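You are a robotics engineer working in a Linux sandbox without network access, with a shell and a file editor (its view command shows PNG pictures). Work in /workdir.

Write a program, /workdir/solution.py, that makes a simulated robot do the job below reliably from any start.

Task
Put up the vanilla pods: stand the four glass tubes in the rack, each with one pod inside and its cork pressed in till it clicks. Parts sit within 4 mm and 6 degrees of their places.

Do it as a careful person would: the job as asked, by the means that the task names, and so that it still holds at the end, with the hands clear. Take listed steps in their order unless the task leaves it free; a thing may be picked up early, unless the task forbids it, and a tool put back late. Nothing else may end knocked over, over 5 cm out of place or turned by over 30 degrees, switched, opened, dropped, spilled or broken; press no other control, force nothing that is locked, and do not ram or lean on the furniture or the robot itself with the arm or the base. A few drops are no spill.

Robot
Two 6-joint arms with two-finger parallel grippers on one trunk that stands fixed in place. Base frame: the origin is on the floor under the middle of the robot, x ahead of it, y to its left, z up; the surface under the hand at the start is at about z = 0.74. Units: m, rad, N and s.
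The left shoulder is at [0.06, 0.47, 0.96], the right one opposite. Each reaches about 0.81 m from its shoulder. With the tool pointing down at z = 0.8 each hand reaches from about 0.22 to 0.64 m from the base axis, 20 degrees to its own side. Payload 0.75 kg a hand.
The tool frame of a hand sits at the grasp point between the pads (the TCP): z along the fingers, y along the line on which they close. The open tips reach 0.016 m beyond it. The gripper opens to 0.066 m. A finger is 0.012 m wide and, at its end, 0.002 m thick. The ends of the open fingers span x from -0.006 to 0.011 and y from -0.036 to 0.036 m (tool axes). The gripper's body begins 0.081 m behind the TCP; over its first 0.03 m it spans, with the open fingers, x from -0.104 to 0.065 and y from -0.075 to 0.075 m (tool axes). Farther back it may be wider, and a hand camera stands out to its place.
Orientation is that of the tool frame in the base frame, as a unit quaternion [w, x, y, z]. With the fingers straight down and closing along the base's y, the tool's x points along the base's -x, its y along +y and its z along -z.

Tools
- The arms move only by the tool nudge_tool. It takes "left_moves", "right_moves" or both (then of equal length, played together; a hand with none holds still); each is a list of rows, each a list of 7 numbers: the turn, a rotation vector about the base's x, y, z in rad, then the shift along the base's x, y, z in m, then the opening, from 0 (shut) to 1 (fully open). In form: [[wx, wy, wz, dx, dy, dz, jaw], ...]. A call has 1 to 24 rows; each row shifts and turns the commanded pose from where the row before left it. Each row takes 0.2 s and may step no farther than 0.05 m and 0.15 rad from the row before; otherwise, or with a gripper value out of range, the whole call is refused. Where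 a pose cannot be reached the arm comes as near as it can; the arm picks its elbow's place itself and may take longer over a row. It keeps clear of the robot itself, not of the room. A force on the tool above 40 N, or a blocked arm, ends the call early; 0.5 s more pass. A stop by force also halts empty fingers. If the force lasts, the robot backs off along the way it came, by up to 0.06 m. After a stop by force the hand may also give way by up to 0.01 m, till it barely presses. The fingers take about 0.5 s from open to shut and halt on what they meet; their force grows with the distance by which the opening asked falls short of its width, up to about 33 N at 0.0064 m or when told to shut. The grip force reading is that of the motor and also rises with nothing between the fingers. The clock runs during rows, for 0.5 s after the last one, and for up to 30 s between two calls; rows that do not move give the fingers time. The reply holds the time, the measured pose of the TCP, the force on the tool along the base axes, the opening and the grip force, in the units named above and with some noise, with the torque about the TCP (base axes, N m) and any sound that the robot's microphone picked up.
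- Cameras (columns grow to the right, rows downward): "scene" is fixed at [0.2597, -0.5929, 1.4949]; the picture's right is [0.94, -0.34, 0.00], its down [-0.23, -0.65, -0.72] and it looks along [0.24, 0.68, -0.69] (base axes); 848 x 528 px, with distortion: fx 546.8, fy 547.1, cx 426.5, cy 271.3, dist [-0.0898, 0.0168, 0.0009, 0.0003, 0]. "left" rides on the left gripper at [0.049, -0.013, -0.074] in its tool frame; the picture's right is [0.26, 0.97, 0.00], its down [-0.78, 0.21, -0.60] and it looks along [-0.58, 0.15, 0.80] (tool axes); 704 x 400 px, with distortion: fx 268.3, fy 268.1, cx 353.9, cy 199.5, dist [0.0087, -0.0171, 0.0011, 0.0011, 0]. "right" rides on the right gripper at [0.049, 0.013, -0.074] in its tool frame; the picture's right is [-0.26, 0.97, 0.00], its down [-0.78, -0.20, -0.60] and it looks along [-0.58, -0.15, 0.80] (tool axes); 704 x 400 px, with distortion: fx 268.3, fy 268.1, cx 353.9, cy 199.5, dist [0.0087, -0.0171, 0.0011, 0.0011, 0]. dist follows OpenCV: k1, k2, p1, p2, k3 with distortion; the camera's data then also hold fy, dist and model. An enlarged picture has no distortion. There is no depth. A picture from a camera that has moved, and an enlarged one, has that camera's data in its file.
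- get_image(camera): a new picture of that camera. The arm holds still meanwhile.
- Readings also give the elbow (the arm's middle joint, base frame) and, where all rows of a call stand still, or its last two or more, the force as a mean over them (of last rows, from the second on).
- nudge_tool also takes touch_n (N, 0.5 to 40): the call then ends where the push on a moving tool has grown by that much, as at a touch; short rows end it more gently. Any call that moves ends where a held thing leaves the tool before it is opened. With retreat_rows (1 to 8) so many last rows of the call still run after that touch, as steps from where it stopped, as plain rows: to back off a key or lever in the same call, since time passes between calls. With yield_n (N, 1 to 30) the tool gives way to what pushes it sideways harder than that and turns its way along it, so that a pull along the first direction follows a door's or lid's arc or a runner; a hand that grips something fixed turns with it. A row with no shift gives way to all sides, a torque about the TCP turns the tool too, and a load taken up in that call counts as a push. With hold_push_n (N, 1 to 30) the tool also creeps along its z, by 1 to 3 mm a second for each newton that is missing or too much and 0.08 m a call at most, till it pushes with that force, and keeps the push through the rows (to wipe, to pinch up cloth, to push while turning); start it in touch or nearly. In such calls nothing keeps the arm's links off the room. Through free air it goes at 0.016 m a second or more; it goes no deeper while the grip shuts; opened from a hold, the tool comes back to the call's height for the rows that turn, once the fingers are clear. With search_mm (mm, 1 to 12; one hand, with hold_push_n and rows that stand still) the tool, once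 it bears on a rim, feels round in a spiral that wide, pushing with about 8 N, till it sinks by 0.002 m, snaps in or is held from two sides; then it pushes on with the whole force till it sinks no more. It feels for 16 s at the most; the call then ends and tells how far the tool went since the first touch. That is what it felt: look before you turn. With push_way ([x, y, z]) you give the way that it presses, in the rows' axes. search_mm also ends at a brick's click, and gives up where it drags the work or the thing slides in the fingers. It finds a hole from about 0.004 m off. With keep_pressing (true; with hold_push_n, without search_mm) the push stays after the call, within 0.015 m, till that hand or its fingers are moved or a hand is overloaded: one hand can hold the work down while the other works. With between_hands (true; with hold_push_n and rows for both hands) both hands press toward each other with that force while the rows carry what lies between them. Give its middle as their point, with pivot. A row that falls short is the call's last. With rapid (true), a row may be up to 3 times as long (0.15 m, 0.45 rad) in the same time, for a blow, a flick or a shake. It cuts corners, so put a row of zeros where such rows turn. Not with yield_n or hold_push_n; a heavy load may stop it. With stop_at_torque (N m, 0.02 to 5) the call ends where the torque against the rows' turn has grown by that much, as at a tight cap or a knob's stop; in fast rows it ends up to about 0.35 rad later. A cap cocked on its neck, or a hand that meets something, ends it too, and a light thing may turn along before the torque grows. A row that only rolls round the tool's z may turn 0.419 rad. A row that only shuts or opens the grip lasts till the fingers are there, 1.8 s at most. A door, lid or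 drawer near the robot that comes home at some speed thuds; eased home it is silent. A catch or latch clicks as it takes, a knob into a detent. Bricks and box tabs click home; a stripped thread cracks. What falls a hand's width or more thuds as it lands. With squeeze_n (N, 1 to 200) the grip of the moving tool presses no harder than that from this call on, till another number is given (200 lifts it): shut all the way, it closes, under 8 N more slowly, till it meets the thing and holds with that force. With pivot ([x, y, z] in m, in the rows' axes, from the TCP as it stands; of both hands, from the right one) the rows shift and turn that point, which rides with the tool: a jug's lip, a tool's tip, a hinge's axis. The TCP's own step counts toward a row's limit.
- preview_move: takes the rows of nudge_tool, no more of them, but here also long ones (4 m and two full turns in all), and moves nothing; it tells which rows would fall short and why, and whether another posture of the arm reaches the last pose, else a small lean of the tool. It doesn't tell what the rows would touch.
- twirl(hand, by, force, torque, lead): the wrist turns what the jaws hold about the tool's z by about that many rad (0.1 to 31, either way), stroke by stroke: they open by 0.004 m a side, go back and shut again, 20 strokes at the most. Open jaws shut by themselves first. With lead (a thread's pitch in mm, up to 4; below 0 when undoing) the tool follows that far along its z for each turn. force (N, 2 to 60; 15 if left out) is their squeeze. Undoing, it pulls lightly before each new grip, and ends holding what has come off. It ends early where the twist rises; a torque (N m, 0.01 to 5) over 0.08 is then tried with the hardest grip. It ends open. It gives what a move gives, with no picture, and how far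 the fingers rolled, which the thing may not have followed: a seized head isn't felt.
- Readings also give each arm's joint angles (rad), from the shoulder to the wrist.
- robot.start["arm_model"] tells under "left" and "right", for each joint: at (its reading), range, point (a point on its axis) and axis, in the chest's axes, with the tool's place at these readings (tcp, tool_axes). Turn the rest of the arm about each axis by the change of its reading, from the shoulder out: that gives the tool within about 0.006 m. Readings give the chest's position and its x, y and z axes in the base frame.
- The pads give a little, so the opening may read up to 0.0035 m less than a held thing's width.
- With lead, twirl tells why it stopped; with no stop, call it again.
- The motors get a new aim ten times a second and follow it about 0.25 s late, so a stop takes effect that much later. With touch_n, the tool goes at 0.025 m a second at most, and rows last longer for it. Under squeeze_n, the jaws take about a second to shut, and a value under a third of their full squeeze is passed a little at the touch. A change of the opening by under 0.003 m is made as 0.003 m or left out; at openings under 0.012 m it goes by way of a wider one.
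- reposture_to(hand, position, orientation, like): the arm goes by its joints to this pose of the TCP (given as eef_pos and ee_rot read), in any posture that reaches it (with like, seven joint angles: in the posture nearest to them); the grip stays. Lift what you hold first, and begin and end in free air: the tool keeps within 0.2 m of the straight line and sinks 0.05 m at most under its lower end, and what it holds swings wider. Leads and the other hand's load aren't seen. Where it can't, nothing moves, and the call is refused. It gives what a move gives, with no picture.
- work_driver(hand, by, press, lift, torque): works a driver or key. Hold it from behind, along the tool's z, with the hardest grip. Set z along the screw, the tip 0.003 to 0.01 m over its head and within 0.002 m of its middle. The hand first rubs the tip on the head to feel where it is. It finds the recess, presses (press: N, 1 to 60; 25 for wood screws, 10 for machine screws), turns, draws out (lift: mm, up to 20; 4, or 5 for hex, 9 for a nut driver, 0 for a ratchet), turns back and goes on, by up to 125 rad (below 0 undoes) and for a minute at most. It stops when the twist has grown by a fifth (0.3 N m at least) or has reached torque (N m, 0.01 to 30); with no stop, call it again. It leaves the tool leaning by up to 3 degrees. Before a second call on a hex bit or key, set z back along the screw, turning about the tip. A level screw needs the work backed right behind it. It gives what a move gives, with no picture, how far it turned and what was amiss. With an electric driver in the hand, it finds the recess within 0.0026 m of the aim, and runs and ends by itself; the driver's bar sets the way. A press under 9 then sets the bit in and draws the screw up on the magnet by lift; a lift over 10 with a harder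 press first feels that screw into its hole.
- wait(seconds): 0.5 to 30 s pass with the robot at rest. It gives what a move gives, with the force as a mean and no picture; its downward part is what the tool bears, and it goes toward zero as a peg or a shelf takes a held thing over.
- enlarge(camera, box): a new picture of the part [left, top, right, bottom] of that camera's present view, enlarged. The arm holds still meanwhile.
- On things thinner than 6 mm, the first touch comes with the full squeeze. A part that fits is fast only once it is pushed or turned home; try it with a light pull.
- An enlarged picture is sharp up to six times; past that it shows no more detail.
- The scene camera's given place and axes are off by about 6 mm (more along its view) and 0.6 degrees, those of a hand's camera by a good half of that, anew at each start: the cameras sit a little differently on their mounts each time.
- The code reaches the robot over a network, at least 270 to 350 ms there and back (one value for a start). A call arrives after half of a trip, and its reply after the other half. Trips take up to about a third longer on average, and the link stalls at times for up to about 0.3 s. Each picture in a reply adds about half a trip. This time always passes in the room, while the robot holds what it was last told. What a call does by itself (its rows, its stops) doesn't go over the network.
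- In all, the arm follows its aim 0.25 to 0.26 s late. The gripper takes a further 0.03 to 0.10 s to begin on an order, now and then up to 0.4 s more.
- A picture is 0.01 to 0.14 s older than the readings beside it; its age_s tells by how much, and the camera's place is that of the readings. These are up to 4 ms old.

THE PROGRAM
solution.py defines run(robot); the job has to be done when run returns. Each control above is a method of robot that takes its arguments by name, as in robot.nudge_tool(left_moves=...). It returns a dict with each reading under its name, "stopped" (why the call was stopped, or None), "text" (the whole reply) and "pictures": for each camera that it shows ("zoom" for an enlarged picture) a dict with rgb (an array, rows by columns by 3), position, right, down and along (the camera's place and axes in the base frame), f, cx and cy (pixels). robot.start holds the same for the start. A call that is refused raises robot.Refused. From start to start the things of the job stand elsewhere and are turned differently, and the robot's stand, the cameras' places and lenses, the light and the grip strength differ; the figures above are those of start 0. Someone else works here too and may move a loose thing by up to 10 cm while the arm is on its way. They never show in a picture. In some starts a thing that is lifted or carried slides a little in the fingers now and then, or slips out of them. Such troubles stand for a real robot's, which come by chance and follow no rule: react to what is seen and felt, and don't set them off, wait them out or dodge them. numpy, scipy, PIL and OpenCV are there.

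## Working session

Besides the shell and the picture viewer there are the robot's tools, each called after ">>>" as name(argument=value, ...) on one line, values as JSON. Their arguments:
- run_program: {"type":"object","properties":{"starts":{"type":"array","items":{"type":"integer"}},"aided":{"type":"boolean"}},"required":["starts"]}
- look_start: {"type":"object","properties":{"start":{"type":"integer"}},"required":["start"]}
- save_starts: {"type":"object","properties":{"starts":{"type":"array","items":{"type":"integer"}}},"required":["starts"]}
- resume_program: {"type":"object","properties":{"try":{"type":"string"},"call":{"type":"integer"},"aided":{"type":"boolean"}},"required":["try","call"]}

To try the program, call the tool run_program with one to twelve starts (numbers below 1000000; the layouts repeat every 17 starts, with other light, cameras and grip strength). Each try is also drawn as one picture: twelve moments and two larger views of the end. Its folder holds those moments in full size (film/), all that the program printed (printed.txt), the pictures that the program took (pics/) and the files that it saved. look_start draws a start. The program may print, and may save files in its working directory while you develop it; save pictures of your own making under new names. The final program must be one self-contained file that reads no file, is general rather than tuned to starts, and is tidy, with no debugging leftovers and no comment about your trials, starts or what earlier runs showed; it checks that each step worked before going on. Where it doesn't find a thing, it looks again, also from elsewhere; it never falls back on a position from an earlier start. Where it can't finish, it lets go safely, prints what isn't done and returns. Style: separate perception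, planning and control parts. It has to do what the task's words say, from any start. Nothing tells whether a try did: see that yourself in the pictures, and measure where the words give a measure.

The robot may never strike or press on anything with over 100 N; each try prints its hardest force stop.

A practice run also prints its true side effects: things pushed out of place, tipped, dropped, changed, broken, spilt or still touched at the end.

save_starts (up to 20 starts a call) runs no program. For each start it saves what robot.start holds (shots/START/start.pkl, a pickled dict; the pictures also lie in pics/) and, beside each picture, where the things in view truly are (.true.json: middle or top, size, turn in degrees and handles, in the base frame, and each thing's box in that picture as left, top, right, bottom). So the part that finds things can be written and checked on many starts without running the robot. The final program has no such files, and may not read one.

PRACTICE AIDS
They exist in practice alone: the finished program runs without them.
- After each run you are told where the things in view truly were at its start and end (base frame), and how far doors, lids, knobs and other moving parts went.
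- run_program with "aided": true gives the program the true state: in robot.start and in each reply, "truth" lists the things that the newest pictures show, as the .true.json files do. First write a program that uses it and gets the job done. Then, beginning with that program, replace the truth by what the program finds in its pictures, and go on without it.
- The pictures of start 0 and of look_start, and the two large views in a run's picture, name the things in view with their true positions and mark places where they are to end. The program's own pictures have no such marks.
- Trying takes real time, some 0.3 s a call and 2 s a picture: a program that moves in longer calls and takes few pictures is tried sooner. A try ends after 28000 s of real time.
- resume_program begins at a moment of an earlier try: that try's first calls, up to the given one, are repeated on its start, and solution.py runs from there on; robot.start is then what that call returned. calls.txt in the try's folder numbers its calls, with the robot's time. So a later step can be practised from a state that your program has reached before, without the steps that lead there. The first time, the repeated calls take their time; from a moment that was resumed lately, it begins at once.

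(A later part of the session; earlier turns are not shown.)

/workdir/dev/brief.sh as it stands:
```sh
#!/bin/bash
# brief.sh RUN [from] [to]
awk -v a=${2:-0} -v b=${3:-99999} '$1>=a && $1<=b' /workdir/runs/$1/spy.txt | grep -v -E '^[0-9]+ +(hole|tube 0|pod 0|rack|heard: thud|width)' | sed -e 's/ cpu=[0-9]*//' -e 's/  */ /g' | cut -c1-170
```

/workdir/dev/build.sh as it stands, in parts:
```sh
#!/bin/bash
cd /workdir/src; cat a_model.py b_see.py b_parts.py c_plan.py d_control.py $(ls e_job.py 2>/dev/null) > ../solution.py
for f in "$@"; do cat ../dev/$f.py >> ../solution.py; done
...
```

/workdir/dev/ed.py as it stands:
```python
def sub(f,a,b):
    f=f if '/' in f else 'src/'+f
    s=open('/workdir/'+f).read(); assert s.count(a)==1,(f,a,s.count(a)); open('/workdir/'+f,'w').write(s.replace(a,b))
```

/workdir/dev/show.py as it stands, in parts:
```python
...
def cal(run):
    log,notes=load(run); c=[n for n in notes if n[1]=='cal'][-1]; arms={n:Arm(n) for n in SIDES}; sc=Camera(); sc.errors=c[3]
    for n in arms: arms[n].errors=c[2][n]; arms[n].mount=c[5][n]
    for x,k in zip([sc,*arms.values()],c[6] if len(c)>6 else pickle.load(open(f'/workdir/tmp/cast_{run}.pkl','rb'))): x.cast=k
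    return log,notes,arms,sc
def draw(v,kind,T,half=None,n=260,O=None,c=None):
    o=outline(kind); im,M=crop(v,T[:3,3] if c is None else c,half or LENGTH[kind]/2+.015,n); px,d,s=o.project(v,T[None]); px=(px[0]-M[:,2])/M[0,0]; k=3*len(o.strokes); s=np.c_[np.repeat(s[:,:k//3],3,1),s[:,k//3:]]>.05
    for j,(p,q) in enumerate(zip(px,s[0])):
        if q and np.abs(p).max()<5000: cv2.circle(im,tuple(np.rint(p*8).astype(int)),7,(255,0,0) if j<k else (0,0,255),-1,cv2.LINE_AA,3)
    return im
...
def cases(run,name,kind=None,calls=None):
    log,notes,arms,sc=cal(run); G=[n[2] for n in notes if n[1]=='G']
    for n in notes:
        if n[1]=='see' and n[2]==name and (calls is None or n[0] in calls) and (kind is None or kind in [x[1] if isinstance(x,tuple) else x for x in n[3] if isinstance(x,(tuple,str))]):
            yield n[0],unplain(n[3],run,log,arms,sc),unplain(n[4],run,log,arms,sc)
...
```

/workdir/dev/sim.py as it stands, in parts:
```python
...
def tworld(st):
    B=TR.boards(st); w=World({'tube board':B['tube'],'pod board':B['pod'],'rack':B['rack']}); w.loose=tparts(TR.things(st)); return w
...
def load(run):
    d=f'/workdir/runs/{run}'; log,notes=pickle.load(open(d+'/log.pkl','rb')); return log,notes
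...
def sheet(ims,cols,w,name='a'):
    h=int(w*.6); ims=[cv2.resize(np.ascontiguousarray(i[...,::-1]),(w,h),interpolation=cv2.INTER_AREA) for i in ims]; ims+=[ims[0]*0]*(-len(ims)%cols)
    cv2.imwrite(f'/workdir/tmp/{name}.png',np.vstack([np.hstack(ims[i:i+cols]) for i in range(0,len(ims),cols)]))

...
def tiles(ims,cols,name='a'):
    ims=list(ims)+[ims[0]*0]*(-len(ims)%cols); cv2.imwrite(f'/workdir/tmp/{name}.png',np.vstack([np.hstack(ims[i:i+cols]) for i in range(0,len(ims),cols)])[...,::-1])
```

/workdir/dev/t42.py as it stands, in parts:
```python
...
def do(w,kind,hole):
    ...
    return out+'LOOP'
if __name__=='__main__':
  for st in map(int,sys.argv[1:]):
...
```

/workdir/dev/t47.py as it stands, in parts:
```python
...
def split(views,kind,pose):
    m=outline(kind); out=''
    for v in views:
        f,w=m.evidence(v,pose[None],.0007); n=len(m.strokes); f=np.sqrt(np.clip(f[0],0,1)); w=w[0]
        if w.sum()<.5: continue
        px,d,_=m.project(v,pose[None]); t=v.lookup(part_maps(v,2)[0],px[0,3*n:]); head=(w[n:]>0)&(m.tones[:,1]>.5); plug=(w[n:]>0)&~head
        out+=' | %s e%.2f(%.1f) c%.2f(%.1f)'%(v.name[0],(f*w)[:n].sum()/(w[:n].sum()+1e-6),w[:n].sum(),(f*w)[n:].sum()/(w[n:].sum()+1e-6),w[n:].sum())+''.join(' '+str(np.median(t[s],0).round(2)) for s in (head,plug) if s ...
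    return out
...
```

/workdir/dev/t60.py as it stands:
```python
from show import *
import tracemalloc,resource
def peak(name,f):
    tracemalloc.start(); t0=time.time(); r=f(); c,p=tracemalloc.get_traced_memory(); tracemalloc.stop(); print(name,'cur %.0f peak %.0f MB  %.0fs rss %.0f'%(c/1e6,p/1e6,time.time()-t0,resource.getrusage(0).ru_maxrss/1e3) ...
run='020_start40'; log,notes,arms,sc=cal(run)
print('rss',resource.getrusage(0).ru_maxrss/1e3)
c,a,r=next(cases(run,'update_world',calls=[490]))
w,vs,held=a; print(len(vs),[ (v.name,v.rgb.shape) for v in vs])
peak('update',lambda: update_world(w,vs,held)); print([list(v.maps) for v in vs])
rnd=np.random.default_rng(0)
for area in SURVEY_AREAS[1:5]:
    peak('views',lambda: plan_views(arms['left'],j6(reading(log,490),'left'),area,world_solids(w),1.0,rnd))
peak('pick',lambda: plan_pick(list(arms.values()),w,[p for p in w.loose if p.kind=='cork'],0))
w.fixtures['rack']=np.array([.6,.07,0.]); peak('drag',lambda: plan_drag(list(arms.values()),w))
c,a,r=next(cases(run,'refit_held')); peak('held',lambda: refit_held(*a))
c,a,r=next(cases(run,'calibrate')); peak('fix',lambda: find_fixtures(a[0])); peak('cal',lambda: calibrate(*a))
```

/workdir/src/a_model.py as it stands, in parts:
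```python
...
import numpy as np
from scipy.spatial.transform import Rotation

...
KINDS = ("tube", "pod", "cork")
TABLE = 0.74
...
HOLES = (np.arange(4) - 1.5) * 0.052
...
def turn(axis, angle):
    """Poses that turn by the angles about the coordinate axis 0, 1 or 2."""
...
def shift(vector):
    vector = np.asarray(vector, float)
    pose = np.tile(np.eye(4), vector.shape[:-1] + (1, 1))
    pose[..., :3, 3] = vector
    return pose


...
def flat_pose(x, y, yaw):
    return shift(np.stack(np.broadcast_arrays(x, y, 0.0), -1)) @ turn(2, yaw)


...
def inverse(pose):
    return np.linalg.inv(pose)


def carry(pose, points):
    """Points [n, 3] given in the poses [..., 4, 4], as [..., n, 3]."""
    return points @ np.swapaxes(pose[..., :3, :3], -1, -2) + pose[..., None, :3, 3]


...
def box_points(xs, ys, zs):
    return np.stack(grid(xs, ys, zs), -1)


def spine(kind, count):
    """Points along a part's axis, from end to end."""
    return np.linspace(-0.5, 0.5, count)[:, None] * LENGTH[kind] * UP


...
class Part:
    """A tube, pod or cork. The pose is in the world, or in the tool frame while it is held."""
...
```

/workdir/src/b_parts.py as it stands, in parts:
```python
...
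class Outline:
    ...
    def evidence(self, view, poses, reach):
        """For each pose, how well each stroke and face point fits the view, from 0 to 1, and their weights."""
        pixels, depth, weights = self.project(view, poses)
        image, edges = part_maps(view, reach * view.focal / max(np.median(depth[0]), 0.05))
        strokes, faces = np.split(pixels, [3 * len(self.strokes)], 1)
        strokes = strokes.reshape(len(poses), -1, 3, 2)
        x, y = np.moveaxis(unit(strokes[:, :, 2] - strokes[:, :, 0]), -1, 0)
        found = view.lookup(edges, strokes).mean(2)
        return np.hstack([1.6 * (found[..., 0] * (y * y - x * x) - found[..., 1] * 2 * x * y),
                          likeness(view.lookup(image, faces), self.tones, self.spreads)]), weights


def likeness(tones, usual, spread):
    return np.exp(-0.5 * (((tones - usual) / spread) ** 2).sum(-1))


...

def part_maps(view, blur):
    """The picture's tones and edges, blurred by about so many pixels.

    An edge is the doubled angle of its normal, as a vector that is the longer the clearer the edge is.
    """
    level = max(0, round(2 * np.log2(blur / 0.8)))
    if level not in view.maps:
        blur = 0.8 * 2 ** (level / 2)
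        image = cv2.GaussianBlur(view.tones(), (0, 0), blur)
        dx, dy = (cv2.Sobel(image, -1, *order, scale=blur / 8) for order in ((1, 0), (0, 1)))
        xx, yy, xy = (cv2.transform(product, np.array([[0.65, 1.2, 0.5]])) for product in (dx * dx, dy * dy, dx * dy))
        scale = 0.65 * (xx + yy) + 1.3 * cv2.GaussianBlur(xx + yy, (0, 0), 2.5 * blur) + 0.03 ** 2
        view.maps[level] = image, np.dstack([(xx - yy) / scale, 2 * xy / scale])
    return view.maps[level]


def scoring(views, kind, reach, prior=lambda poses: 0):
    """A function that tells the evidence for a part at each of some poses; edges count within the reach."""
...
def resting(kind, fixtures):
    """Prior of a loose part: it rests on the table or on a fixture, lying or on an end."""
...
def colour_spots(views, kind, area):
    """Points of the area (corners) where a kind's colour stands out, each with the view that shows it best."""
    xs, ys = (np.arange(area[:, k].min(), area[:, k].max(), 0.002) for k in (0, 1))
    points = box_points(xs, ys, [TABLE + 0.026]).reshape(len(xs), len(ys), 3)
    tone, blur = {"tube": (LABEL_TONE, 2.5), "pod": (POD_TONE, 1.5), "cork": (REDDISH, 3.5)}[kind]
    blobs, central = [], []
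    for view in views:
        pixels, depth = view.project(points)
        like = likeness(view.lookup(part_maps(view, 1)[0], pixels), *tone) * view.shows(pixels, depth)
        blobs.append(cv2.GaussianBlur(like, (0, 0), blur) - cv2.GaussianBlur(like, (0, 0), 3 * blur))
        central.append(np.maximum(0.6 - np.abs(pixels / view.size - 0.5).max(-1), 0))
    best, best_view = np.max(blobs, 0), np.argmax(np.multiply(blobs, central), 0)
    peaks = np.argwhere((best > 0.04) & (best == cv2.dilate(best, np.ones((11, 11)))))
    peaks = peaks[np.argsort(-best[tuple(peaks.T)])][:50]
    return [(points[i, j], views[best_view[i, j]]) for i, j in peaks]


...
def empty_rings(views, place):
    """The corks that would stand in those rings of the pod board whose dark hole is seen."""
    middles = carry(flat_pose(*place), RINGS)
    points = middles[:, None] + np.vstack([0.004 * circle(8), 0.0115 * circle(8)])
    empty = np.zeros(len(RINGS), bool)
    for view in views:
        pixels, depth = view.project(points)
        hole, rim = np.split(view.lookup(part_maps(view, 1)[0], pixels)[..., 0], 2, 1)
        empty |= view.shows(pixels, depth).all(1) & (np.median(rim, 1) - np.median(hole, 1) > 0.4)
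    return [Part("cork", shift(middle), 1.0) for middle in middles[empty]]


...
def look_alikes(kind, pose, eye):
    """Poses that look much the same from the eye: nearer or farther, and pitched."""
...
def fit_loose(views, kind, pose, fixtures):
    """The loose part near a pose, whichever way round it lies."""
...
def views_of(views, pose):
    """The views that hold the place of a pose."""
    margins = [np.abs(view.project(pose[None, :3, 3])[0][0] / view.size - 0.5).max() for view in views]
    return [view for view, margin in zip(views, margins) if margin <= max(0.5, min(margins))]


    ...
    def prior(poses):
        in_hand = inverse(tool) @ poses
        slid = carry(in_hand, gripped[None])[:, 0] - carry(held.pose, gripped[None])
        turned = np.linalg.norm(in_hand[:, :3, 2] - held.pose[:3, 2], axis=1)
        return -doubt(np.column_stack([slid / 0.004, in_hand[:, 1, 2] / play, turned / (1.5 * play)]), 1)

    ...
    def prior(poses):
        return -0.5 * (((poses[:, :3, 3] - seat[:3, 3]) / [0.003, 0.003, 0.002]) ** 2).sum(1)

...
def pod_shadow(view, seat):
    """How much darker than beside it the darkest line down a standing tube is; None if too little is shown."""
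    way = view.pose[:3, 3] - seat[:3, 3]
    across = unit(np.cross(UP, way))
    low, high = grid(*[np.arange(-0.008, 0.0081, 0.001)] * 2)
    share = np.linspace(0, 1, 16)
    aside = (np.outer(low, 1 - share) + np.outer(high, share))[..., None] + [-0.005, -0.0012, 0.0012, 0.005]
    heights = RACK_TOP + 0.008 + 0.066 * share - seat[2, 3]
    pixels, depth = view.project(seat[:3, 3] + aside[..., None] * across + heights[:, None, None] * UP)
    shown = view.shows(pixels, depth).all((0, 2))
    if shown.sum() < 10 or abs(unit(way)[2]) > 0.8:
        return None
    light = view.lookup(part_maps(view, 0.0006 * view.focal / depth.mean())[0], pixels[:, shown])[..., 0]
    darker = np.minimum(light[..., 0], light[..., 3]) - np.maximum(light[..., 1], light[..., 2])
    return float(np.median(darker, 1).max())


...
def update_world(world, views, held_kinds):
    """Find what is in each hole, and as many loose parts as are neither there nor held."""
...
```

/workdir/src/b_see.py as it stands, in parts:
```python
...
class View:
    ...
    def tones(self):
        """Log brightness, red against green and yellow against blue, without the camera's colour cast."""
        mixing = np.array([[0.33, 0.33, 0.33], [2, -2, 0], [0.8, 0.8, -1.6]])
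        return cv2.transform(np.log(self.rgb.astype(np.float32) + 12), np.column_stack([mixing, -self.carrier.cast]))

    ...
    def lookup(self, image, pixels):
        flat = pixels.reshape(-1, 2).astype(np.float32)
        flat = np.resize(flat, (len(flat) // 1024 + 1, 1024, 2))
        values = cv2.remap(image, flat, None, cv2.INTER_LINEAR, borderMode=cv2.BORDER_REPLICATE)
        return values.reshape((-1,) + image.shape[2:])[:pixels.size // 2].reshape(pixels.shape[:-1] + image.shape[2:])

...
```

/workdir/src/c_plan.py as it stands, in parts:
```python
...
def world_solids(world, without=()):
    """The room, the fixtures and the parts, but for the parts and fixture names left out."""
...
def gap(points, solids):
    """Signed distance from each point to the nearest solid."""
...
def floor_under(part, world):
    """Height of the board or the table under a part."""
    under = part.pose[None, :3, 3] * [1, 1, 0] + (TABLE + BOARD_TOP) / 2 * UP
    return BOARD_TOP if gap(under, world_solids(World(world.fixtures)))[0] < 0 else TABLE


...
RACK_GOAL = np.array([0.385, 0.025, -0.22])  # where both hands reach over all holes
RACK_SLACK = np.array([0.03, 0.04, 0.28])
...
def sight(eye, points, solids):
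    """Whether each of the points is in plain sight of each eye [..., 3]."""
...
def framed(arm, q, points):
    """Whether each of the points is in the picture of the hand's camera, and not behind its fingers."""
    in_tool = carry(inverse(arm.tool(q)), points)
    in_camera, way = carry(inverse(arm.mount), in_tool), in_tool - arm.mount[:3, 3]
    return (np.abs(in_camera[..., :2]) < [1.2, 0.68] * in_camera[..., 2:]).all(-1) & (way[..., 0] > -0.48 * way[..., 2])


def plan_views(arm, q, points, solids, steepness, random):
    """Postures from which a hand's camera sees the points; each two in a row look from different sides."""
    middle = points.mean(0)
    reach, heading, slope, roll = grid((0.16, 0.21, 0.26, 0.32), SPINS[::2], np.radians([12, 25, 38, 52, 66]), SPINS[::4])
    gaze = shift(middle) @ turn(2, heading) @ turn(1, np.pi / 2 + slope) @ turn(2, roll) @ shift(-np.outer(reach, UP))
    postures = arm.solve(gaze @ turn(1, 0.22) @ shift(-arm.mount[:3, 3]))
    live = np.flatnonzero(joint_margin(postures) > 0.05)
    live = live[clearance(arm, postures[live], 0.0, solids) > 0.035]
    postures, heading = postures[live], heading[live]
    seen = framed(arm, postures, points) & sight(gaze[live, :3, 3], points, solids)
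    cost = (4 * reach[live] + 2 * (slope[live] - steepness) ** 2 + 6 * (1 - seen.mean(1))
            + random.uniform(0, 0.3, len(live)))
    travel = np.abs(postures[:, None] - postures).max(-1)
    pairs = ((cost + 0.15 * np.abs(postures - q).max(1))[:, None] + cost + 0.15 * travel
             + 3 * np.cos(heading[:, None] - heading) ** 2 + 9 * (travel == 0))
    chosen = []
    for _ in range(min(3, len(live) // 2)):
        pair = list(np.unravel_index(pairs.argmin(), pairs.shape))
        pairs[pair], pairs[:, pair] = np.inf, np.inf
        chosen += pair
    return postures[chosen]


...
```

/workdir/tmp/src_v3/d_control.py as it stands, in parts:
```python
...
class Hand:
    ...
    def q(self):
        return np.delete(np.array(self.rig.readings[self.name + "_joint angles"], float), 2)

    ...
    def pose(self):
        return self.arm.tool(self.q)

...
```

```bash
cd /workdir; for s in 35 42 43; do echo == $s; grep -n DROP runs/020_start$s/spy.txt; done; dev/brief.sh 020_start35 | grep -A28 'DROP pod' | grep -v ' cork ' | head -30;  dev/brief.sh 020_start42 | grep -A50 'DROP pod' | grep -v ' cork '| head -42
```

```text
== 35
55:203 DROP tube 0.3 [455.7 172.5 836.4]
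101:322 DROP pod 0.6 [443.1 -26.3 961.0]
== 42
48:192 DROP tube 0.0 [586.3 320.3 827.8]
92:312 DROP pod 0.6 [441.3 -7.4 997.1]
== 43
68:242 DROP tube 0.3 [432.4 194.1 878.5]
139:475 DROP pod 0.85 [448.7 19.7 1004.2]
322 DROP pod 0.6 [443.1 -26.3 961.0]
324 survey t=904
343 world rack [ 0.389 0.043 -0.216] [-0.4 1.1] t|t|t|tp
343 fetch pod 2 t=950
343 chose right [603.9 -175.0 764.3] lean 20 angle 110
347 near pod 0.87 moved 1.7 err[0.0 -0.9 -0.4] tilt 90/90
357 put_in right 2 t=1010
365 reg left True [2.4 1.0 0.6] head -44
369 reg left True [1.2 1.3 0.4] head -133
370 reg scene True [0.2 0.8 -0.3] head -78
370 held pod 0.57 foot moved [1.0 0.8 -0.3] err[0.4 1.0 -1.7] tilt 1/1 tube off [-0.0 1.5 0.0]
374 lower True [-0.4 0.3 2.0]
379 fetch pod 1 t=1070
379 chose right [603.3 -123.0 764.4] lean 21 angle 110
384 near pod 0.80 moved 1.9 err[0.1 -1.1 0.2] tilt 91/90
389 put_in right 1 t=1100
395 reg left True [1.1 1.0 0.1] head -133
399 reg left True [1.7 0.8 1.0] head -44
400 reg scene True [0.3 0.6 -0.3] head -84
400 held pod 0.37 foot moved [1.8 1.0 1.3] err[-0.0 0.8 0.2] tilt 2/2 tube off [0.2 1.7 0.0]
405 lower True [-0.1 -0.7 1.1]
410 fetch pod 0 t=1156
410 chose left [545.4 63.7 756.0] lean 18 angle 90
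414 near pod 0.77 moved 11.5 err[-0.7 1.7 9.1] tilt 98/91
417 near pod 0.79 moved 20.2 err[0.4 0.2 -0.8] tilt 90/91
417 SETBACK in fetch the pod is not within reach
417 survey t=1175
436 world rack [ 0.389 0.043 -0.217] [-0.4 1.0] t|tp|tp|tp
312 DROP pod 0.6 [441.3 -7.4 997.1]
314 survey t=849
329 world rack [ 0.403 0.027 -0.219] [-1.1 -0.9] t|t|t|t
329 fetch pod 3 t=880
329 chose right [617.2 -255.7 764.3] lean 15 angle 105
333 near pod 0.73 moved 2.2 err[-0.3 -1.7 1.1] tilt 90/90
341 put_in right 3 t=940
350 reg left True [0.1 -1.0 -0.4] head -120
353 reg left True [0.3 -0.1 -0.4] head -44
354 reg scene False [0.0 -0.0 -0.0] head 56
354 held pod 0.46 foot moved [1.1 -2.4 -0.4] err[0.5 -1.5 -1.0] tilt 1/1 tube off [-0.0 -1.1 0.0]
358 lower True [-0.4 0.0 0.4]
363 fetch pod 2 t=995
363 chose right [614.5 -151.9 763.9] lean 17 angle 105
368 near pod 0.78 moved 3.6 err[0.5 -2.2 1.3] tilt 90/90
379 put_in right 2 t=1036
392 reg left True [-0.8 0.5 -0.2] head -44
395 reg left True [-0.8 0.3 -0.2] head -135
396 reg scene False [0.0 -0.0 -0.0] head 58
396 held pod 0.47 foot moved [-0.7 1.6 -0.1] err[-1.1 -0.4 -0.9] tilt 0/0 tube off [-0.7 -0.6 0.0]
407 lower True [0.6 -0.3 -1.3]
412 fetch pod 1 t=1104
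412 chose right [612.8 -100.5 764.3] lean 22 angle 110
417 near pod 0.77 moved 2.8 err[1.1 -2.2 1.3] tilt 90/90
425 put_in right 1 t=1138
433 reg left True [-0.1 0.4 0.1] head -135
436 reg left True [-0.9 1.2 0.2] head -45
437 reg scene False [0.3 -0.3 -0.1] head 60
437 held pod 0.44 foot moved [0.2 1.9 2.0] err[-0.7 -0.5 0.4] tilt 0/1 tube off [-0.5 -0.1 0.0]
445 lower True [-0.2 -1.1 -0.4]
450 fetch pod 0 t=1193
450 chose left [510.0 227.2 748.7] lean 26 angle 100
455 near pod None
455 SETBACK in fetch the pod is not where it was seen
455 survey t=1208
473 world rack [ 0.403 0.027 -0.22 ] [-1.1 -0.9] t|tp|tp|tp
473 fetch pod 0 t=1257
473 chose right [633.4 -290.6 750.5] lean 25 angle 100
476 near pod None
476 SETBACK in fetch the pod is not where it was seen
476 survey t=1292
491 world rack [ 0.403 0.027 -0.22 ] [-1.1 -0.9] t|tp|tp|tp
```

```bash
cd /workdir/dev; cat > t61.py <<'E'
from show import *
ims=[]
for run,c in [s.split(':') for s in sys.argv[1:]]:
    log,notes,arms,sc=cal(run); G=[n[2] for n in notes if n[1]=='G'][0]
    cs=[n[0] for n in notes if n[1]=='see' and n[2]=='update_world' and n[0]>=int(c)][:1]
    c,a,r=next(cases(run,'update_world',calls=cs)); w,vs,held=a
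    print(run,c,w.fixtures['rack'].round(3),{(t['name'][:9],tuple(np.round(t['centre'],3)),t['tilt'],t.get('turn')) for v in vs for t in v.truth or [] if 'pod' in t['name'] and t['tilt']>30 and 'board' not in t['name']})
    ims.append(vs[2].rgb)
sheet(ims,2,700)
E
python t61.py 020_start35:400 020_start42:400 020_start43:480 020_start40:420
```

```text
020_start35 436 [ 0.389  0.043 -0.217] {('whole van', (np.float64(0.548), np.float64(0.06), np.float64(0.744)), 91, None)}
020_start42 473 [ 0.403  0.027 -0.22 ] {('whole van', (np.float64(0.546), np.float64(0.086), np.float64(0.743)), 90, None)}
020_start43 496 [ 0.381  0.048 -0.115] {('whole van', (np.float64(0.603), np.float64(-0.071), np.float64(0.764)), 90, None), ('whole van', (np.float64(0.556), np.float64(0.006), np.float64(0.746)), 94, None), ('whole van', (np.float64(0.603), np.float64(-0.175), np.float64(0.764)), 90, None), ('whole van', (np.float64(0.603), np.float64(-0.123), np.float64(0.764)), 90, None)}
020_start40 429 [ 0.392  0.031 -0.12 ] {('whole van', (np.float64(0.392), np.float64(-0.031), np.float64(0.743)), 90, None)}
```

View /workdir/tmp/a.png

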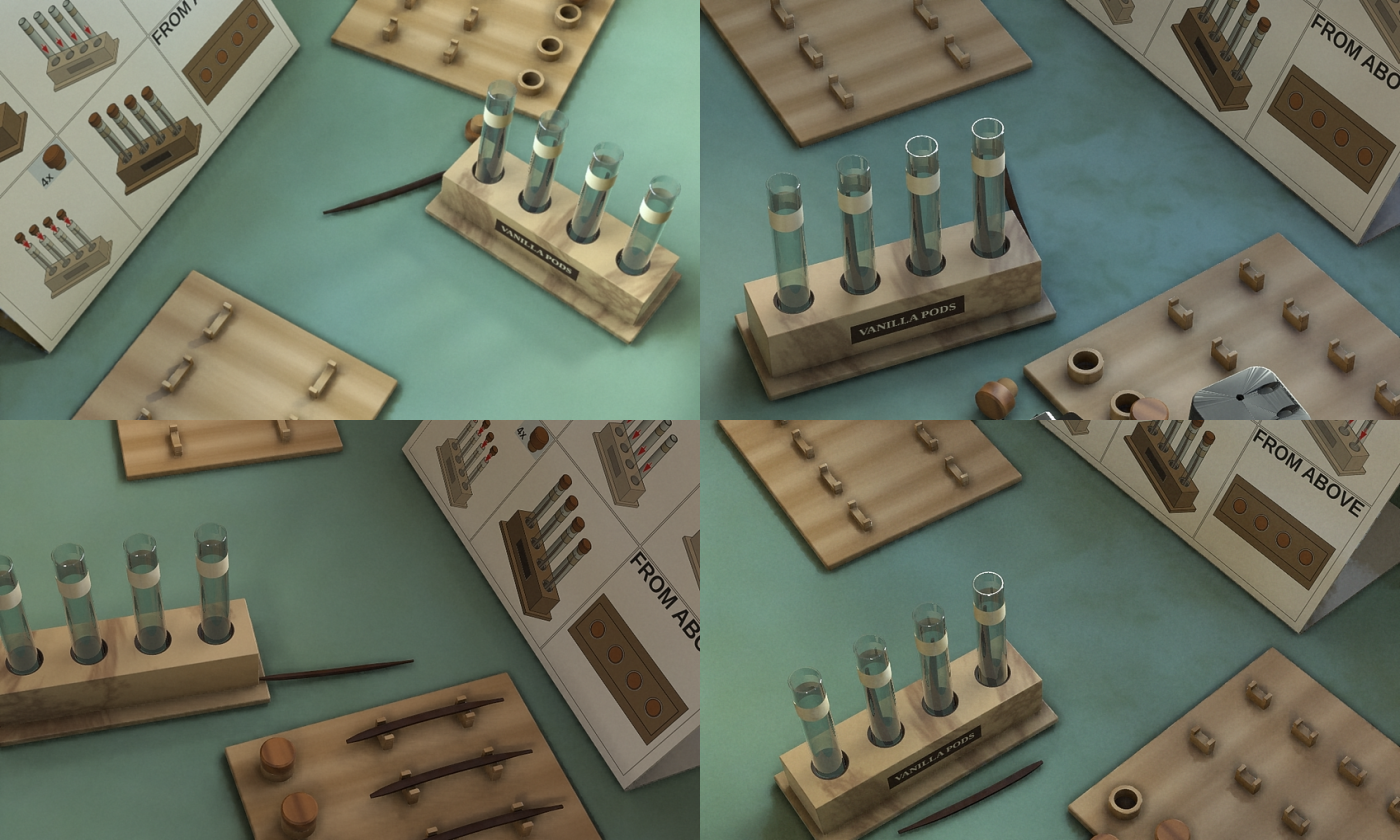

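```bash
cd /workdir; cp -r src tmp/src_v4; cd dev; grep -n "part_maps" ../src/*.py *.py | cut -c1-140; cat > /tmp/e1.py <<'E'
from ed import sub
sub('b_parts.py','''def part_maps(view, blur):
    """The picture's tones and edges, blurred by about so many pixels.

    An edge is the doubled angle of its normal, as a vector that is the longer the clearer the edge is.
    """
    level = max(0, round(2 * np.log2(blur / 0.8)))
    if level not in view.maps:
        blur = 0.8 * 2 ** (level / 2)
        image = cv2.GaussianBlur(view.tones(), (0, 0), blur)
        dx, dy = (cv2.Sobel(image, -1, *order, scale=blur / 8) for order in ((1, 0), (0, 1)))
        xx, yy, xy = (cv2.transform(product, np.array([[0.65, 1.2, 0.5]])) for product in (dx * dx, dy * dy, dx * dy))
        scale = 0.65 * (xx + yy) + 1.3 * cv2.GaussianBlur(xx + yy, (0, 0), 2.5 * blur) + 0.03 ** 2
        view.maps[level] = image, np.dstack([(xx - yy) / scale, 2 * xy / scale])
    return view.maps[level]
''','''MID_TONE = np.float32([4.05, 0.0, 0.0])
MAP_STEP = np.float32(1 / 80)


def part_maps(view, blur):
    """The picture's tones and edges, blurred by about so many pixels and packed into bytes.

    An edge is the doubled angle of its normal, as a vector that is the longer the clearer the edge is.
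    """
    level = max(0, round(2 * np.log2(blur / 0.8)))
    if level not in view.maps:
        blur = 0.8 * 2 ** (level / 2)
        image = cv2.GaussianBlur(view.tones(), (0, 0), blur)
        dx, dy = (cv2.Sobel(image, -1, *order, scale=blur / 8) for order in ((1, 0), (0, 1)))
        xx, yy, xy = (cv2.transform(product, np.array([[0.65, 1.2, 0.5]])) for product in (dx * dx, dy * dy, dx * dy))
        scale = 0.65 * (xx + yy) + 1.3 * cv2.GaussianBlur(xx + yy, (0, 0), 2.5 * blur) + 0.03 ** 2
        maps = image - MID_TONE, np.dstack([(xx - yy) / scale, 2 * xy / scale])
        view.maps[level] = [np.clip(each / MAP_STEP + 128.5, 0, 255).astype(np.uint8) for each in maps]
    return view.maps[level]


def tones_at(view, pixels, blur=1.0):
    return (view.lookup(part_maps(view, blur)[0], pixels) - np.float32(128)) * MAP_STEP + MID_TONE


def edges_at(view, pixels, blur):
    return (view.lookup(part_maps(view, blur)[1], pixels) - np.float32(128)) * MAP_STEP
''')
sub('b_parts.py','''        image, edges = part_maps(view, reach * view.focal / max(np.median(depth[0]), 0.05))
''','''        blur = reach * view.focal / max(np.median(depth[0]), 0.05)
''')
sub('b_parts.py','view.lookup(edges, strokes).mean(2)','edges_at(view, strokes, blur).mean(2)')
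sub('b_parts.py','likeness(view.lookup(image, faces), self','likeness(tones_at(view, faces, blur), self')
sub('b_parts.py','likeness(view.lookup(part_maps(view, 1)[0], pixels), *tone)','likeness(tones_at(view, pixels), *tone)')
sub('b_parts.py','view.lookup(part_maps(view, 1)[0], pixels)[..., 0]','tones_at(view, pixels)[..., 0]')
sub('b_parts.py','view.lookup(part_maps(view, 0.0006 * view.focal / depth.mean())[0], pixels[:, shown])[..., 0]','tones_at(view, pixels[:, shown], 0.0006 * view.focal / depth.mean())[..., 0]')
sub('c_plan.py','travel = np.abs(postures[:, None] - postures).max(-1)','travel = cdist(postures, postures, "chebyshev")')
sub('a_model.py','from scipy.spatial.transform','from scipy.spatial.distance import cdist\nfrom scipy.spatial.transform')
E
cat ed.py; PYTHONPATH=. python /tmp/e1.py; python t60.py
```

```text
../src/b_parts.py:68:        image, edges = part_maps(view, reach * view.focal / max(np.median(depth[0]), 0.05))
../src/b_parts.py:111:def part_maps(view, blur):
../src/b_parts.py:213:        like = likeness(view.lookup(part_maps(view, 1)[0], pixels), *tone) * view.shows(pixels, depth)
../src/b_parts.py:240:        hole, rim = np.split(view.lookup(part_maps(view, 1)[0], pixels)[..., 0], 2, 1)
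../src/b_parts.py:429:    light = view.lookup(part_maps(view, 0.0006 * view.focal / depth.mean())[0], pixels[:, shown])[..., 0]
t28.py:7:    im,ed=part_maps(v,.0002*v.focal/d.mean()); x,y=np.moveaxis(unit(px[:,-1]-px[:,0]),-1,0); f=v.lookup(ed,px); e=(f[...,0]*(y*y-x*
t30.py:15:        px,d,s=o.project(v,T[None]); n=3*len(o.strokes); t=v.lookup(part_maps(v,.0006*v.focal/max(.05,np.median(d)))[0],px)[0,n:];
t31.py:6:        v=a[0][i]; t=part_maps(v,1)[0]; ims.append(v.rgb); ims.append((255*np.dstack([likeness(t,*HEAD_TONE),likeness(t,*LABEL_TONE
t47.py:7:        px,d,_=m.project(v,pose[None]); t=v.lookup(part_maps(v,2)[0],px[0,3*n:]); head=(w[n:]>0)&(m.tones[:,1]>.5); plug=(w[n:]>0)&
t54.py:10:    P=np.array([[0.6627,-0.2155,0.756]]); px,d=vs[3].project(P); print(vs[3].lookup(part_maps(vs[3],1)[0],px+np.array([[0,0],[4,0]
t56.py:6:    return v.lookup(part_maps(v,1)[0],px[ok])
def sub(f,a,b):
    f=f if '/' in f else 'src/'+f
    s=open('/workdir/'+f).read(); assert s.count(a)==1,(f,a,s.count(a)); open('/workdir/'+f,'w').write(s.replace(a,b))
rss 109.436
9 [('scene', (527, 848, 3)), ('scene', (527, 848, 3)), ('scene', (527, 848, 3)), ('scene', (527, 848, 3)), ('scene', (527, 848, 3)), ('scene', (527, 848, 3)), ('scene', (527, 848, 3)), ('left', (397, 704, 3)), ('left', (397, 704, 3))]
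update cur 88 peak 169 MB  21s rss 329
[[4, 2, 1, 3, 0], [4, 3, 1, 2], [3, 2, 1, 4, 0], [2, 1, 0, 3], [4, 2, 1, 0, 3], [3, 2, 0, 1], [2, 0, 1, 3, 4], [4, 3, 1, 2, 0], [4, 3, 2, 5, 1, 0, 6]]
views cur 0 peak 64 MB  0s rss 351
views cur 0 peak 4 MB  0s rss 351
views cur 0 peak 148 MB  1s rss 435
views cur 0 peak 109 MB  0s rss 435
pick cur 0 peak 43 MB  1s rss 435
drag cur 0 peak 92 MB  3s rss 435
held cur 19 peak 64 MB  1s rss 435
fix cur 4 peak 40 MB  1s rss 435
cal cur 85 peak 95 MB  7s rss 435
```

```bash
cd /workdir/dev; cat > /tmp/e1.py <<'E'
from ed import sub
sub('c_plan.py','''    postures, heading = postures[live], heading[live]
    seen = framed(arm, postures, points) & sight(gaze[live, :3, 3], points, solids)
    cost = (4 * reach[live] + 2 * (slope[live] - steepness) ** 2 + 6 * (1 - seen.mean(1))
            + random.uniform(0, 0.3, len(live)))
''','''    seen = framed(arm, postures[live], points) & sight(gaze[live, :3, 3], points, solids)
    cost = (4 * reach[live] + 2 * (slope[live] - steepness) ** 2 + 6 * (1 - seen.mean(1))
            + random.uniform(0, 0.3, len(live)))
    best = np.argsort(cost)[:1000]
    postures, heading, cost = postures[live[best]], heading[live[best]], cost[best]
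''')
sub('c_plan.py','range(min(3, len(live) // 2))','range(min(3, len(best) // 2))')
E
PYTHONPATH=. python /tmp/e1.py; python t60.py | grep views
cd ..; dev/brief.sh 020_start42 476 | grep -v ' cork '| head -30; dev/brief.sh 020_start43 475 | grep -v ' cork '| head -50
```

```text
views cur 0 peak 64 MB  0s rss 351
views cur 0 peak 4 MB  0s rss 351
views cur 0 peak 148 MB  1s rss 435
views cur 0 peak 109 MB  0s rss 435
476 near pod None
476 SETBACK in fetch the pod is not where it was seen
476 survey t=1292
491 world rack [ 0.403 0.027 -0.22 ] [-1.1 -0.9] t|tp|tp|tp
491 fetch pod 0 t=1327
491 search pod t=1327
497 chose right [441.2 -183.7 752.0] lean 0 angle 85
500 near pod None
500 SETBACK in fetch the pod is not where it was seen
500 survey t=1387
515 world rack [ 0.403 0.027 -0.219] [-1.1 -0.9] t|tp|tp|tp
515 fetch pod 0 t=1423
516 search pod t=1454
522 chose left [440.0 301.2 751.3] lean 27 angle 80
525 near pod 0.39 moved 140.2 err[-104.9 216.9 6.1] tilt 83/90
528 near pod None
528 SETBACK in fetch the pod is not where it was seen
528 survey t=1492
543 world rack [ 0.403 0.027 -0.219] [-1.0 -0.9] t|tp|tp|tp
543 fetch pod 0 t=1527
543 search pod t=1527
549 SETBACK in choose no pod is within reach
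549 survey t=1573
563 world rack [ 0.403 0.027 -0.22 ] [-1.1 -0.9] t|tp|tp|tp
563 fetch pod 0 t=1605
563 search pod t=1605
569 SETBACK in choose no pod is within reach
569 survey t=1651
583 world rack [ 0.403 0.027 -0.22 ] [-1.1 -0.9] t|tp|tp|tp
583 chose right [418.8 -90.6 754.7] lean 53 angle 36
475 DROP pod 0.85 [448.7 19.7 1004.2]
477 survey t=1467
496 world rack [ 0.381 0.048 -0.115] [-0.5 0.2] t|t|t|t
496 fetch pod 3 t=1508
496 chose right [598.8 -180.1 764.6] lean 16 angle 105
500 near pod 0.77 moved 1.1 err[-0.6 -0.3 0.2] tilt 89/90
508 put_in right 3 t=1569
515 reg left True [-0.3 -0.1 0.0] head -45
518 reg left True [-0.6 -0.0 -0.4] head -121
519 reg scene False [0.0 -0.0 0.0] head 76
519 held pod 0.66 foot moved [1.1 -1.4 -0.2] err[-0.5 0.8 -1.6] tilt 2/2 tube off [-1.0 0.7 0.0]
529 lower True [-0.9 -0.4 -0.2]
534 fetch pod 2 t=1628
534 chose right [599.0 -128.3 764.7] lean 22 angle 110
539 near pod 0.83 moved 1.1 err[0.0 -0.7 0.5] tilt 89/90
544 put_in right 2 t=1661
551 reg left True [0.1 0.4 0.4] head -136
554 reg left True [0.9 -0.1 0.2] head -45
555 reg scene False [0.0 -0.0 0.0] head 81
555 held pod 0.65 foot moved [1.6 -0.2 -1.6] err[0.2 1.0 -1.7] tilt 1/1 tube off [-0.7 0.4 0.0]
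563 lower True [-0.6 -0.3 0.7]
568 fetch pod 1 t=1716
568 chose right [599.2 -76.3 764.5] lean 22 angle 110
573 near pod 0.86 moved 0.6 err[-0.3 -0.7 0.2] tilt 89/90
581 put_in right 1 t=1752
591 reg left True [0.3 -0.8 0.6] head -59
594 reg left True [0.2 -0.5 0.1] head -135
595 reg scene False [0.0 -0.0 0.0] head 87
595 held pod 0.64 foot moved [2.0 -3.9 -0.5] err[-0.2 -0.0 -1.2] tilt 1/1 tube off [-0.3 0.1 0.0]
600 lower True [0.1 -0.2 1.9]
605 fetch pod 0 t=1806
605 chose right [553.1 -0.2 749.6] lean 33 angle 110
610 near pod 0.46 moved 5.0 err[-0.0 -4.2 5.0] tilt 97/94
617 stopped in row 6 (right hand): the held thing left the tool; the commanded pose is now the measured [0. 0. 1.] [ 0. -0. -0.]
620 SETBACK in fetch the right arm stopped: stopped in row 6 (right hand): the held thing left the tool; the commanded pose is now the measured one
620 survey t=1843
640 world rack [ 0.381 0.048 -0.115] [-0.5 0.3] t|tp|tp|tp
640 fetch pod 0 t=1897
640 SETBACK in choose no pod is within reach
640 survey t=1897
656 world rack [ 0.381 0.048 -0.115] [-0.5 0.3] t|tp|tp|tp
656 fetch pod 0 t=1956
657 search pod t=1987
663 SETBACK in choose no pod is within reach
663 survey t=2003
680 world rack [ 0.381 0.048 -0.115] [-0.5 0.3] t|tp|tp|tp
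680 fetch pod 0 t=2040
681 search pod t=2072
701 SETBACK in choose no pod is within reach
701 survey t=2141
```

```bash
cd /workdir/dev; cat > t62.py <<'E'
from show import *
ims=[]
for run,c in [s.split(':') for s in sys.argv[1:]]:
    for c,a,r in cases(run,'refit_loose',calls=[int(c)]):
        vs,p,F=a; print(run,c,p.score,p.pose[:3,3],r and r.score)
        ims+=[draw(v,p.kind,(r or p).pose,n=300) for v in vs]
tiles(ims,4)
E
python t62.py 020_start42:455 020_start42:476 020_start42:500 020_start42:525 020_start43:610 020_start35:414
```

```text
020_start42 455 0.29871814155572035 [0.51   0.2272 0.7487] None
020_start42 476 0.2638458345911776 [ 0.6334 -0.2906  0.7505] None
020_start42 500 0.3858791359142182 [ 0.4412 -0.1837  0.752 ] None
020_start42 525 0.3033427954822122 [0.44   0.3012 0.7513] 0.3865213642282543
020_start43 610 0.7727677354470291 [ 0.5531 -0.0002  0.7496] 0.4601982384355051
020_start35 414 0.8747054230283573 [0.5454 0.0637 0.756 ] 0.7746637130055452
```

View /workdir/tmp/a.png

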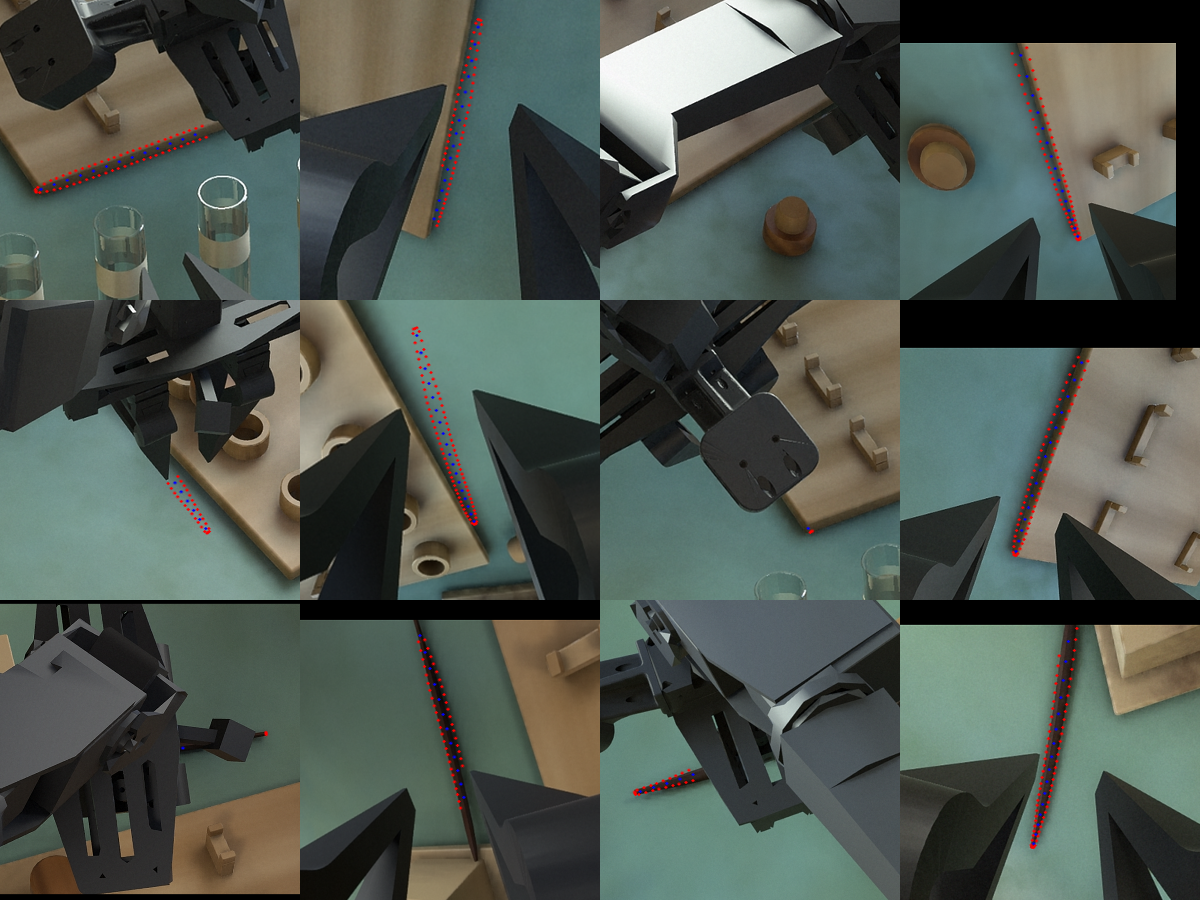

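```bash
cd /workdir/dev; cat > t63.py <<'E'
from show import *
def tpod(run,vs,near):
    log,notes=load(run); G=[n[2] for n in notes if n[1]=='G'][0]
    return min([(carry(G,np.array([t['centre']]))[0],t['tilt']) for v in vs for t in v.truth or [] if t['name']=='whole vanilla pod'],key=lambda e:np.linalg.norm(e[0]-near))
ims=[]
for run,c,near in (('020_start35',343,(.548,.06,.74)),('020_start40',429,(.39,-.03,.74)),('020_start43',496,(.556,0,.74))):
    c,a,r=next(cases(run,'update_world',calls=[c])); w,vs,held=a; update_world(w,vs,held); tc,tt=tpod(run,vs,near)
    p=min([p for p in w.loose if p.kind=='pod'],key=lambda p:np.linalg.norm(p.pose[:3,3]-tc)); prior=resting('pod',w.fixtures); V=views_of(vs,p.pose)
    print(run,'%.2f'%p.score,(p.pose[:3,3]-tc)*1e3,np.degrees(np.arccos(p.pose[2,2])),tt,'prior',prior(p.pose[None]),[(v.name,round(float(scoring([v],'pod',.0006)(p.pose[None])[0]),1)) for v in V])
    eye=vs[0].pose[:3,3]; P=look_alikes('pod',p.pose,eye); k=np.argmax(prior(P)-200*np.linalg.norm(P[:,:3,3]-tc,axis=1)); q=fit_loose(vs,'pod',P[k],w.fixtures)
    print('   from truth','%.2f'%q.score,(q.pose[:3,3]-tc)*1e3,np.degrees(np.arccos(q.pose[2,2])),'prior',prior(q.pose[None]),[(v.name,round(float(scoring([v],'pod',.0006)(q.pose[None])[0]),1)) for v in V])
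    ims+=[draw(v,'pod',x.pose,n=300) for x in (p,q) for v in (V[1],V[-1])]
tiles(ims,4)
E
python t63.py
```

```text
020_start35 0.88 [-3.6009  5.6614 12.1504] 100.77782902046414 91 prior [-0.0206] [('scene', 23.5), ('scene', 23.0), ('scene', 23.0)]
   from truth 0.83 [-0.3268  0.6072  2.0528] 92.30790754563792 prior [-0.2658] [('scene', 23.4), ('scene', 23.4), ('scene', 23.0)]
020_start40 0.89 [ 0.5238 -0.3766  0.4591] 90.11551476826237 90 prior [-0.0187] [('scene', 26.9), ('scene', 26.6), ('scene', 25.8), ('scene', 26.7), ('scene', 22.3), ('left', 0.0), ('left', 0.0)]
   from truth 0.89 [ 0.4494 -0.3046  0.3623] 90.0486155654689 prior [-0.0029] [('scene', 26.9), ('scene', 26.6), ('scene', 25.6), ('scene', 26.8), ('scene', 22.5), ('left', 0.0), ('left', 0.0)]
020_start43 0.74 [ 0.9029 -0.4624  1.1157] 93.08375581989031 94 prior [-0.4071] [('scene', 15.8), ('scene', 21.9), ('scene', 21.5), ('left', -0.3)]
   from truth 0.74 [ 0.9841 -0.345   0.9123] 93.03399102643701 prior [-0.3662] [('scene', 15.7), ('scene', 21.9), ('scene', 21.6), ('left', -0.3)]
```

View /workdir/tmp/a.png

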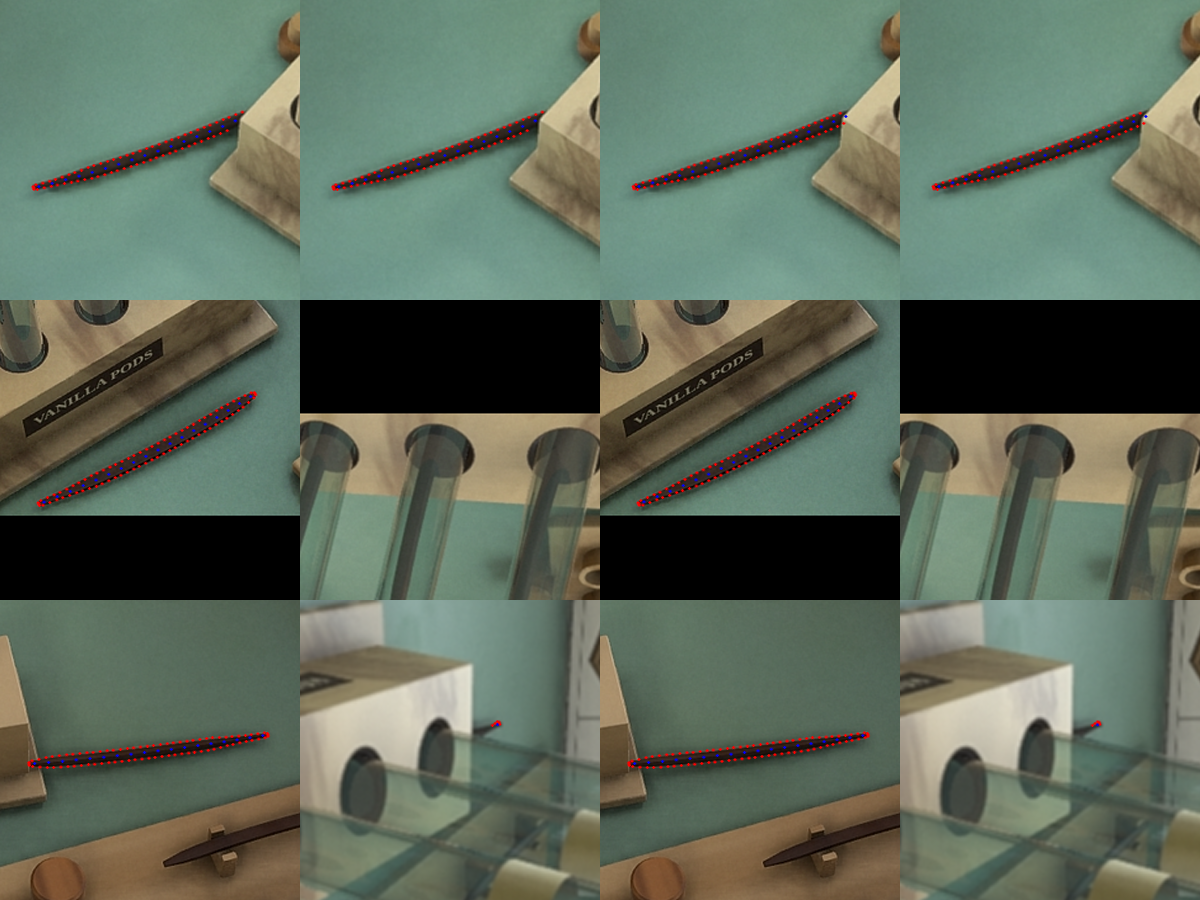

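```bash
cd /workdir/dev; cat > t64.py <<'E'
from t42 import *
def case(kind,seed):
    rnd=np.random.default_rng(seed)
    w=tworld(int(rnd.integers(17))); w.fixtures['rack']=RACK_GOAL+rnd.uniform(-.6,.6,3)*RACK_SLACK; w.loose=[p for p in w.loose if p.kind=='cork' and kind!='cork']
    w.filled=[set(KINDS[:KINDS.index(kind)]) for _ in HOLES]
    while 1:
        c=np.r_[rnd.normal([.47,-.03],[.09,.12]),TABLE+{'pod':.0033,'tube':.012,'cork':.0135}[kind]]; tl=rnd.choice([0,64,64,90,180]) if kind=='cork' else 90
        if floor_under(Part(kind,shift(c)),w)>TABLE: c[2]+=.008
        P=shift(c)@turn(2,rnd.uniform(0,6.3))@turn(1,np.radians(tl))
        if .26<c[0]<.66 and gap(carry(P,spine(kind,19) if kind!='cork' else np.zeros((1,3))),world_solids(w)[1:]).min()>{'cork':.0129,'pod':.003,'tube':.0119}[kind]: break
    p=Part(kind,P,.6); w.loose.append(p); return w,p,int(rnd.integers(4))
if __name__=='__main__':
    kind=sys.argv[1]; im=np.full((600,600,3),255,np.uint8); bad=[]; t0=time.time(); n=0; rel=0
    px=lambda p:(int(300-p[1]*1000),int(800-p[0]*1000))
    for seed in range(int(sys.argv[2]),int(sys.argv[3])):
        w,p,h=case(kind,seed); P=p.pose.copy(); r=do(w,kind,h); n+=1
        e=carry(flat_pose(*RACK_GOAL)@inverse(flat_pose(*w.fixtures['rack']))@P,spine(kind,2)); ok='FAIL' not in r and 'LOOP' not in r; rel+='>' in r
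        cv2.line(im,px(e[0]),px(e[1]),((0,160,0) if '>' not in r else (255,100,0)) if ok else (0,0,255),2)
        if not ok: bad.append(seed); cv2.putText(im,str(seed),px(e[0]),0,.4,(0,0,0))
    cv2.polylines(im,[np.array([px(p) for p in carry(flat_pose(*RACK_GOAL),box_points([-.115,.115],[-.045,.045],[0])[[0,1,3,2]])])],True,(0,0,0))
    cv2.imwrite('/workdir/tmp/a.png',im); print(len(bad),'of',n,'relayed',rel,bad,'%.0fs'%(time.time()-t0))
E
python t64.py pod 0 80
```

```text
25 of 80 relayed 3 [1, 2, 3, 6, 8, 13, 17, 18, 21, 24, 28, 30, 34, 35, 36, 37, 44, 49, 52, 55, 57, 61, 65, 68, 79] 38s
```

View /workdir/tmp/a.png

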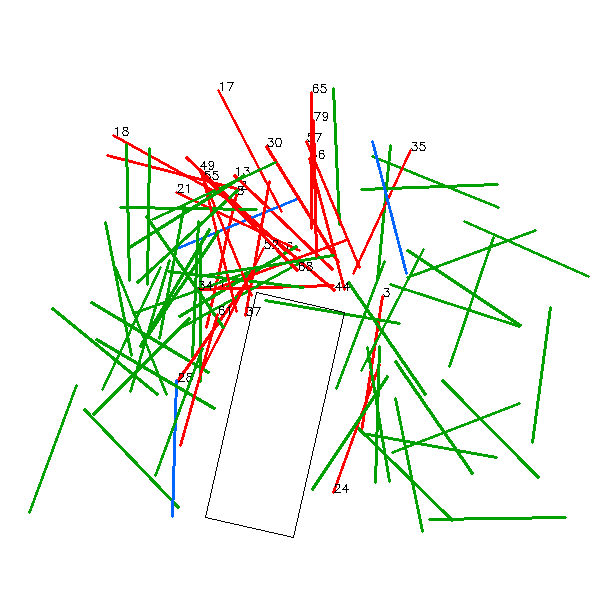

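```bash
cd /workdir/dev; (python t64.py tube 0 60; cp ../tmp/a.png ../tmp/t.png) ; python t64.py cork 0 60; python -c "
import cv2,numpy as np
cv2.imwrite('/workdir/tmp/a.png',np.hstack([cv2.imread('/workdir/tmp/t.png'),cv2.imread('/workdir/tmp/a.png')]))"
```

```text
11 of 60 relayed 0 [1, 5, 6, 13, 17, 18, 21, 38, 40, 50, 51] 26s
0 of 60 relayed 15 [] 91s
```

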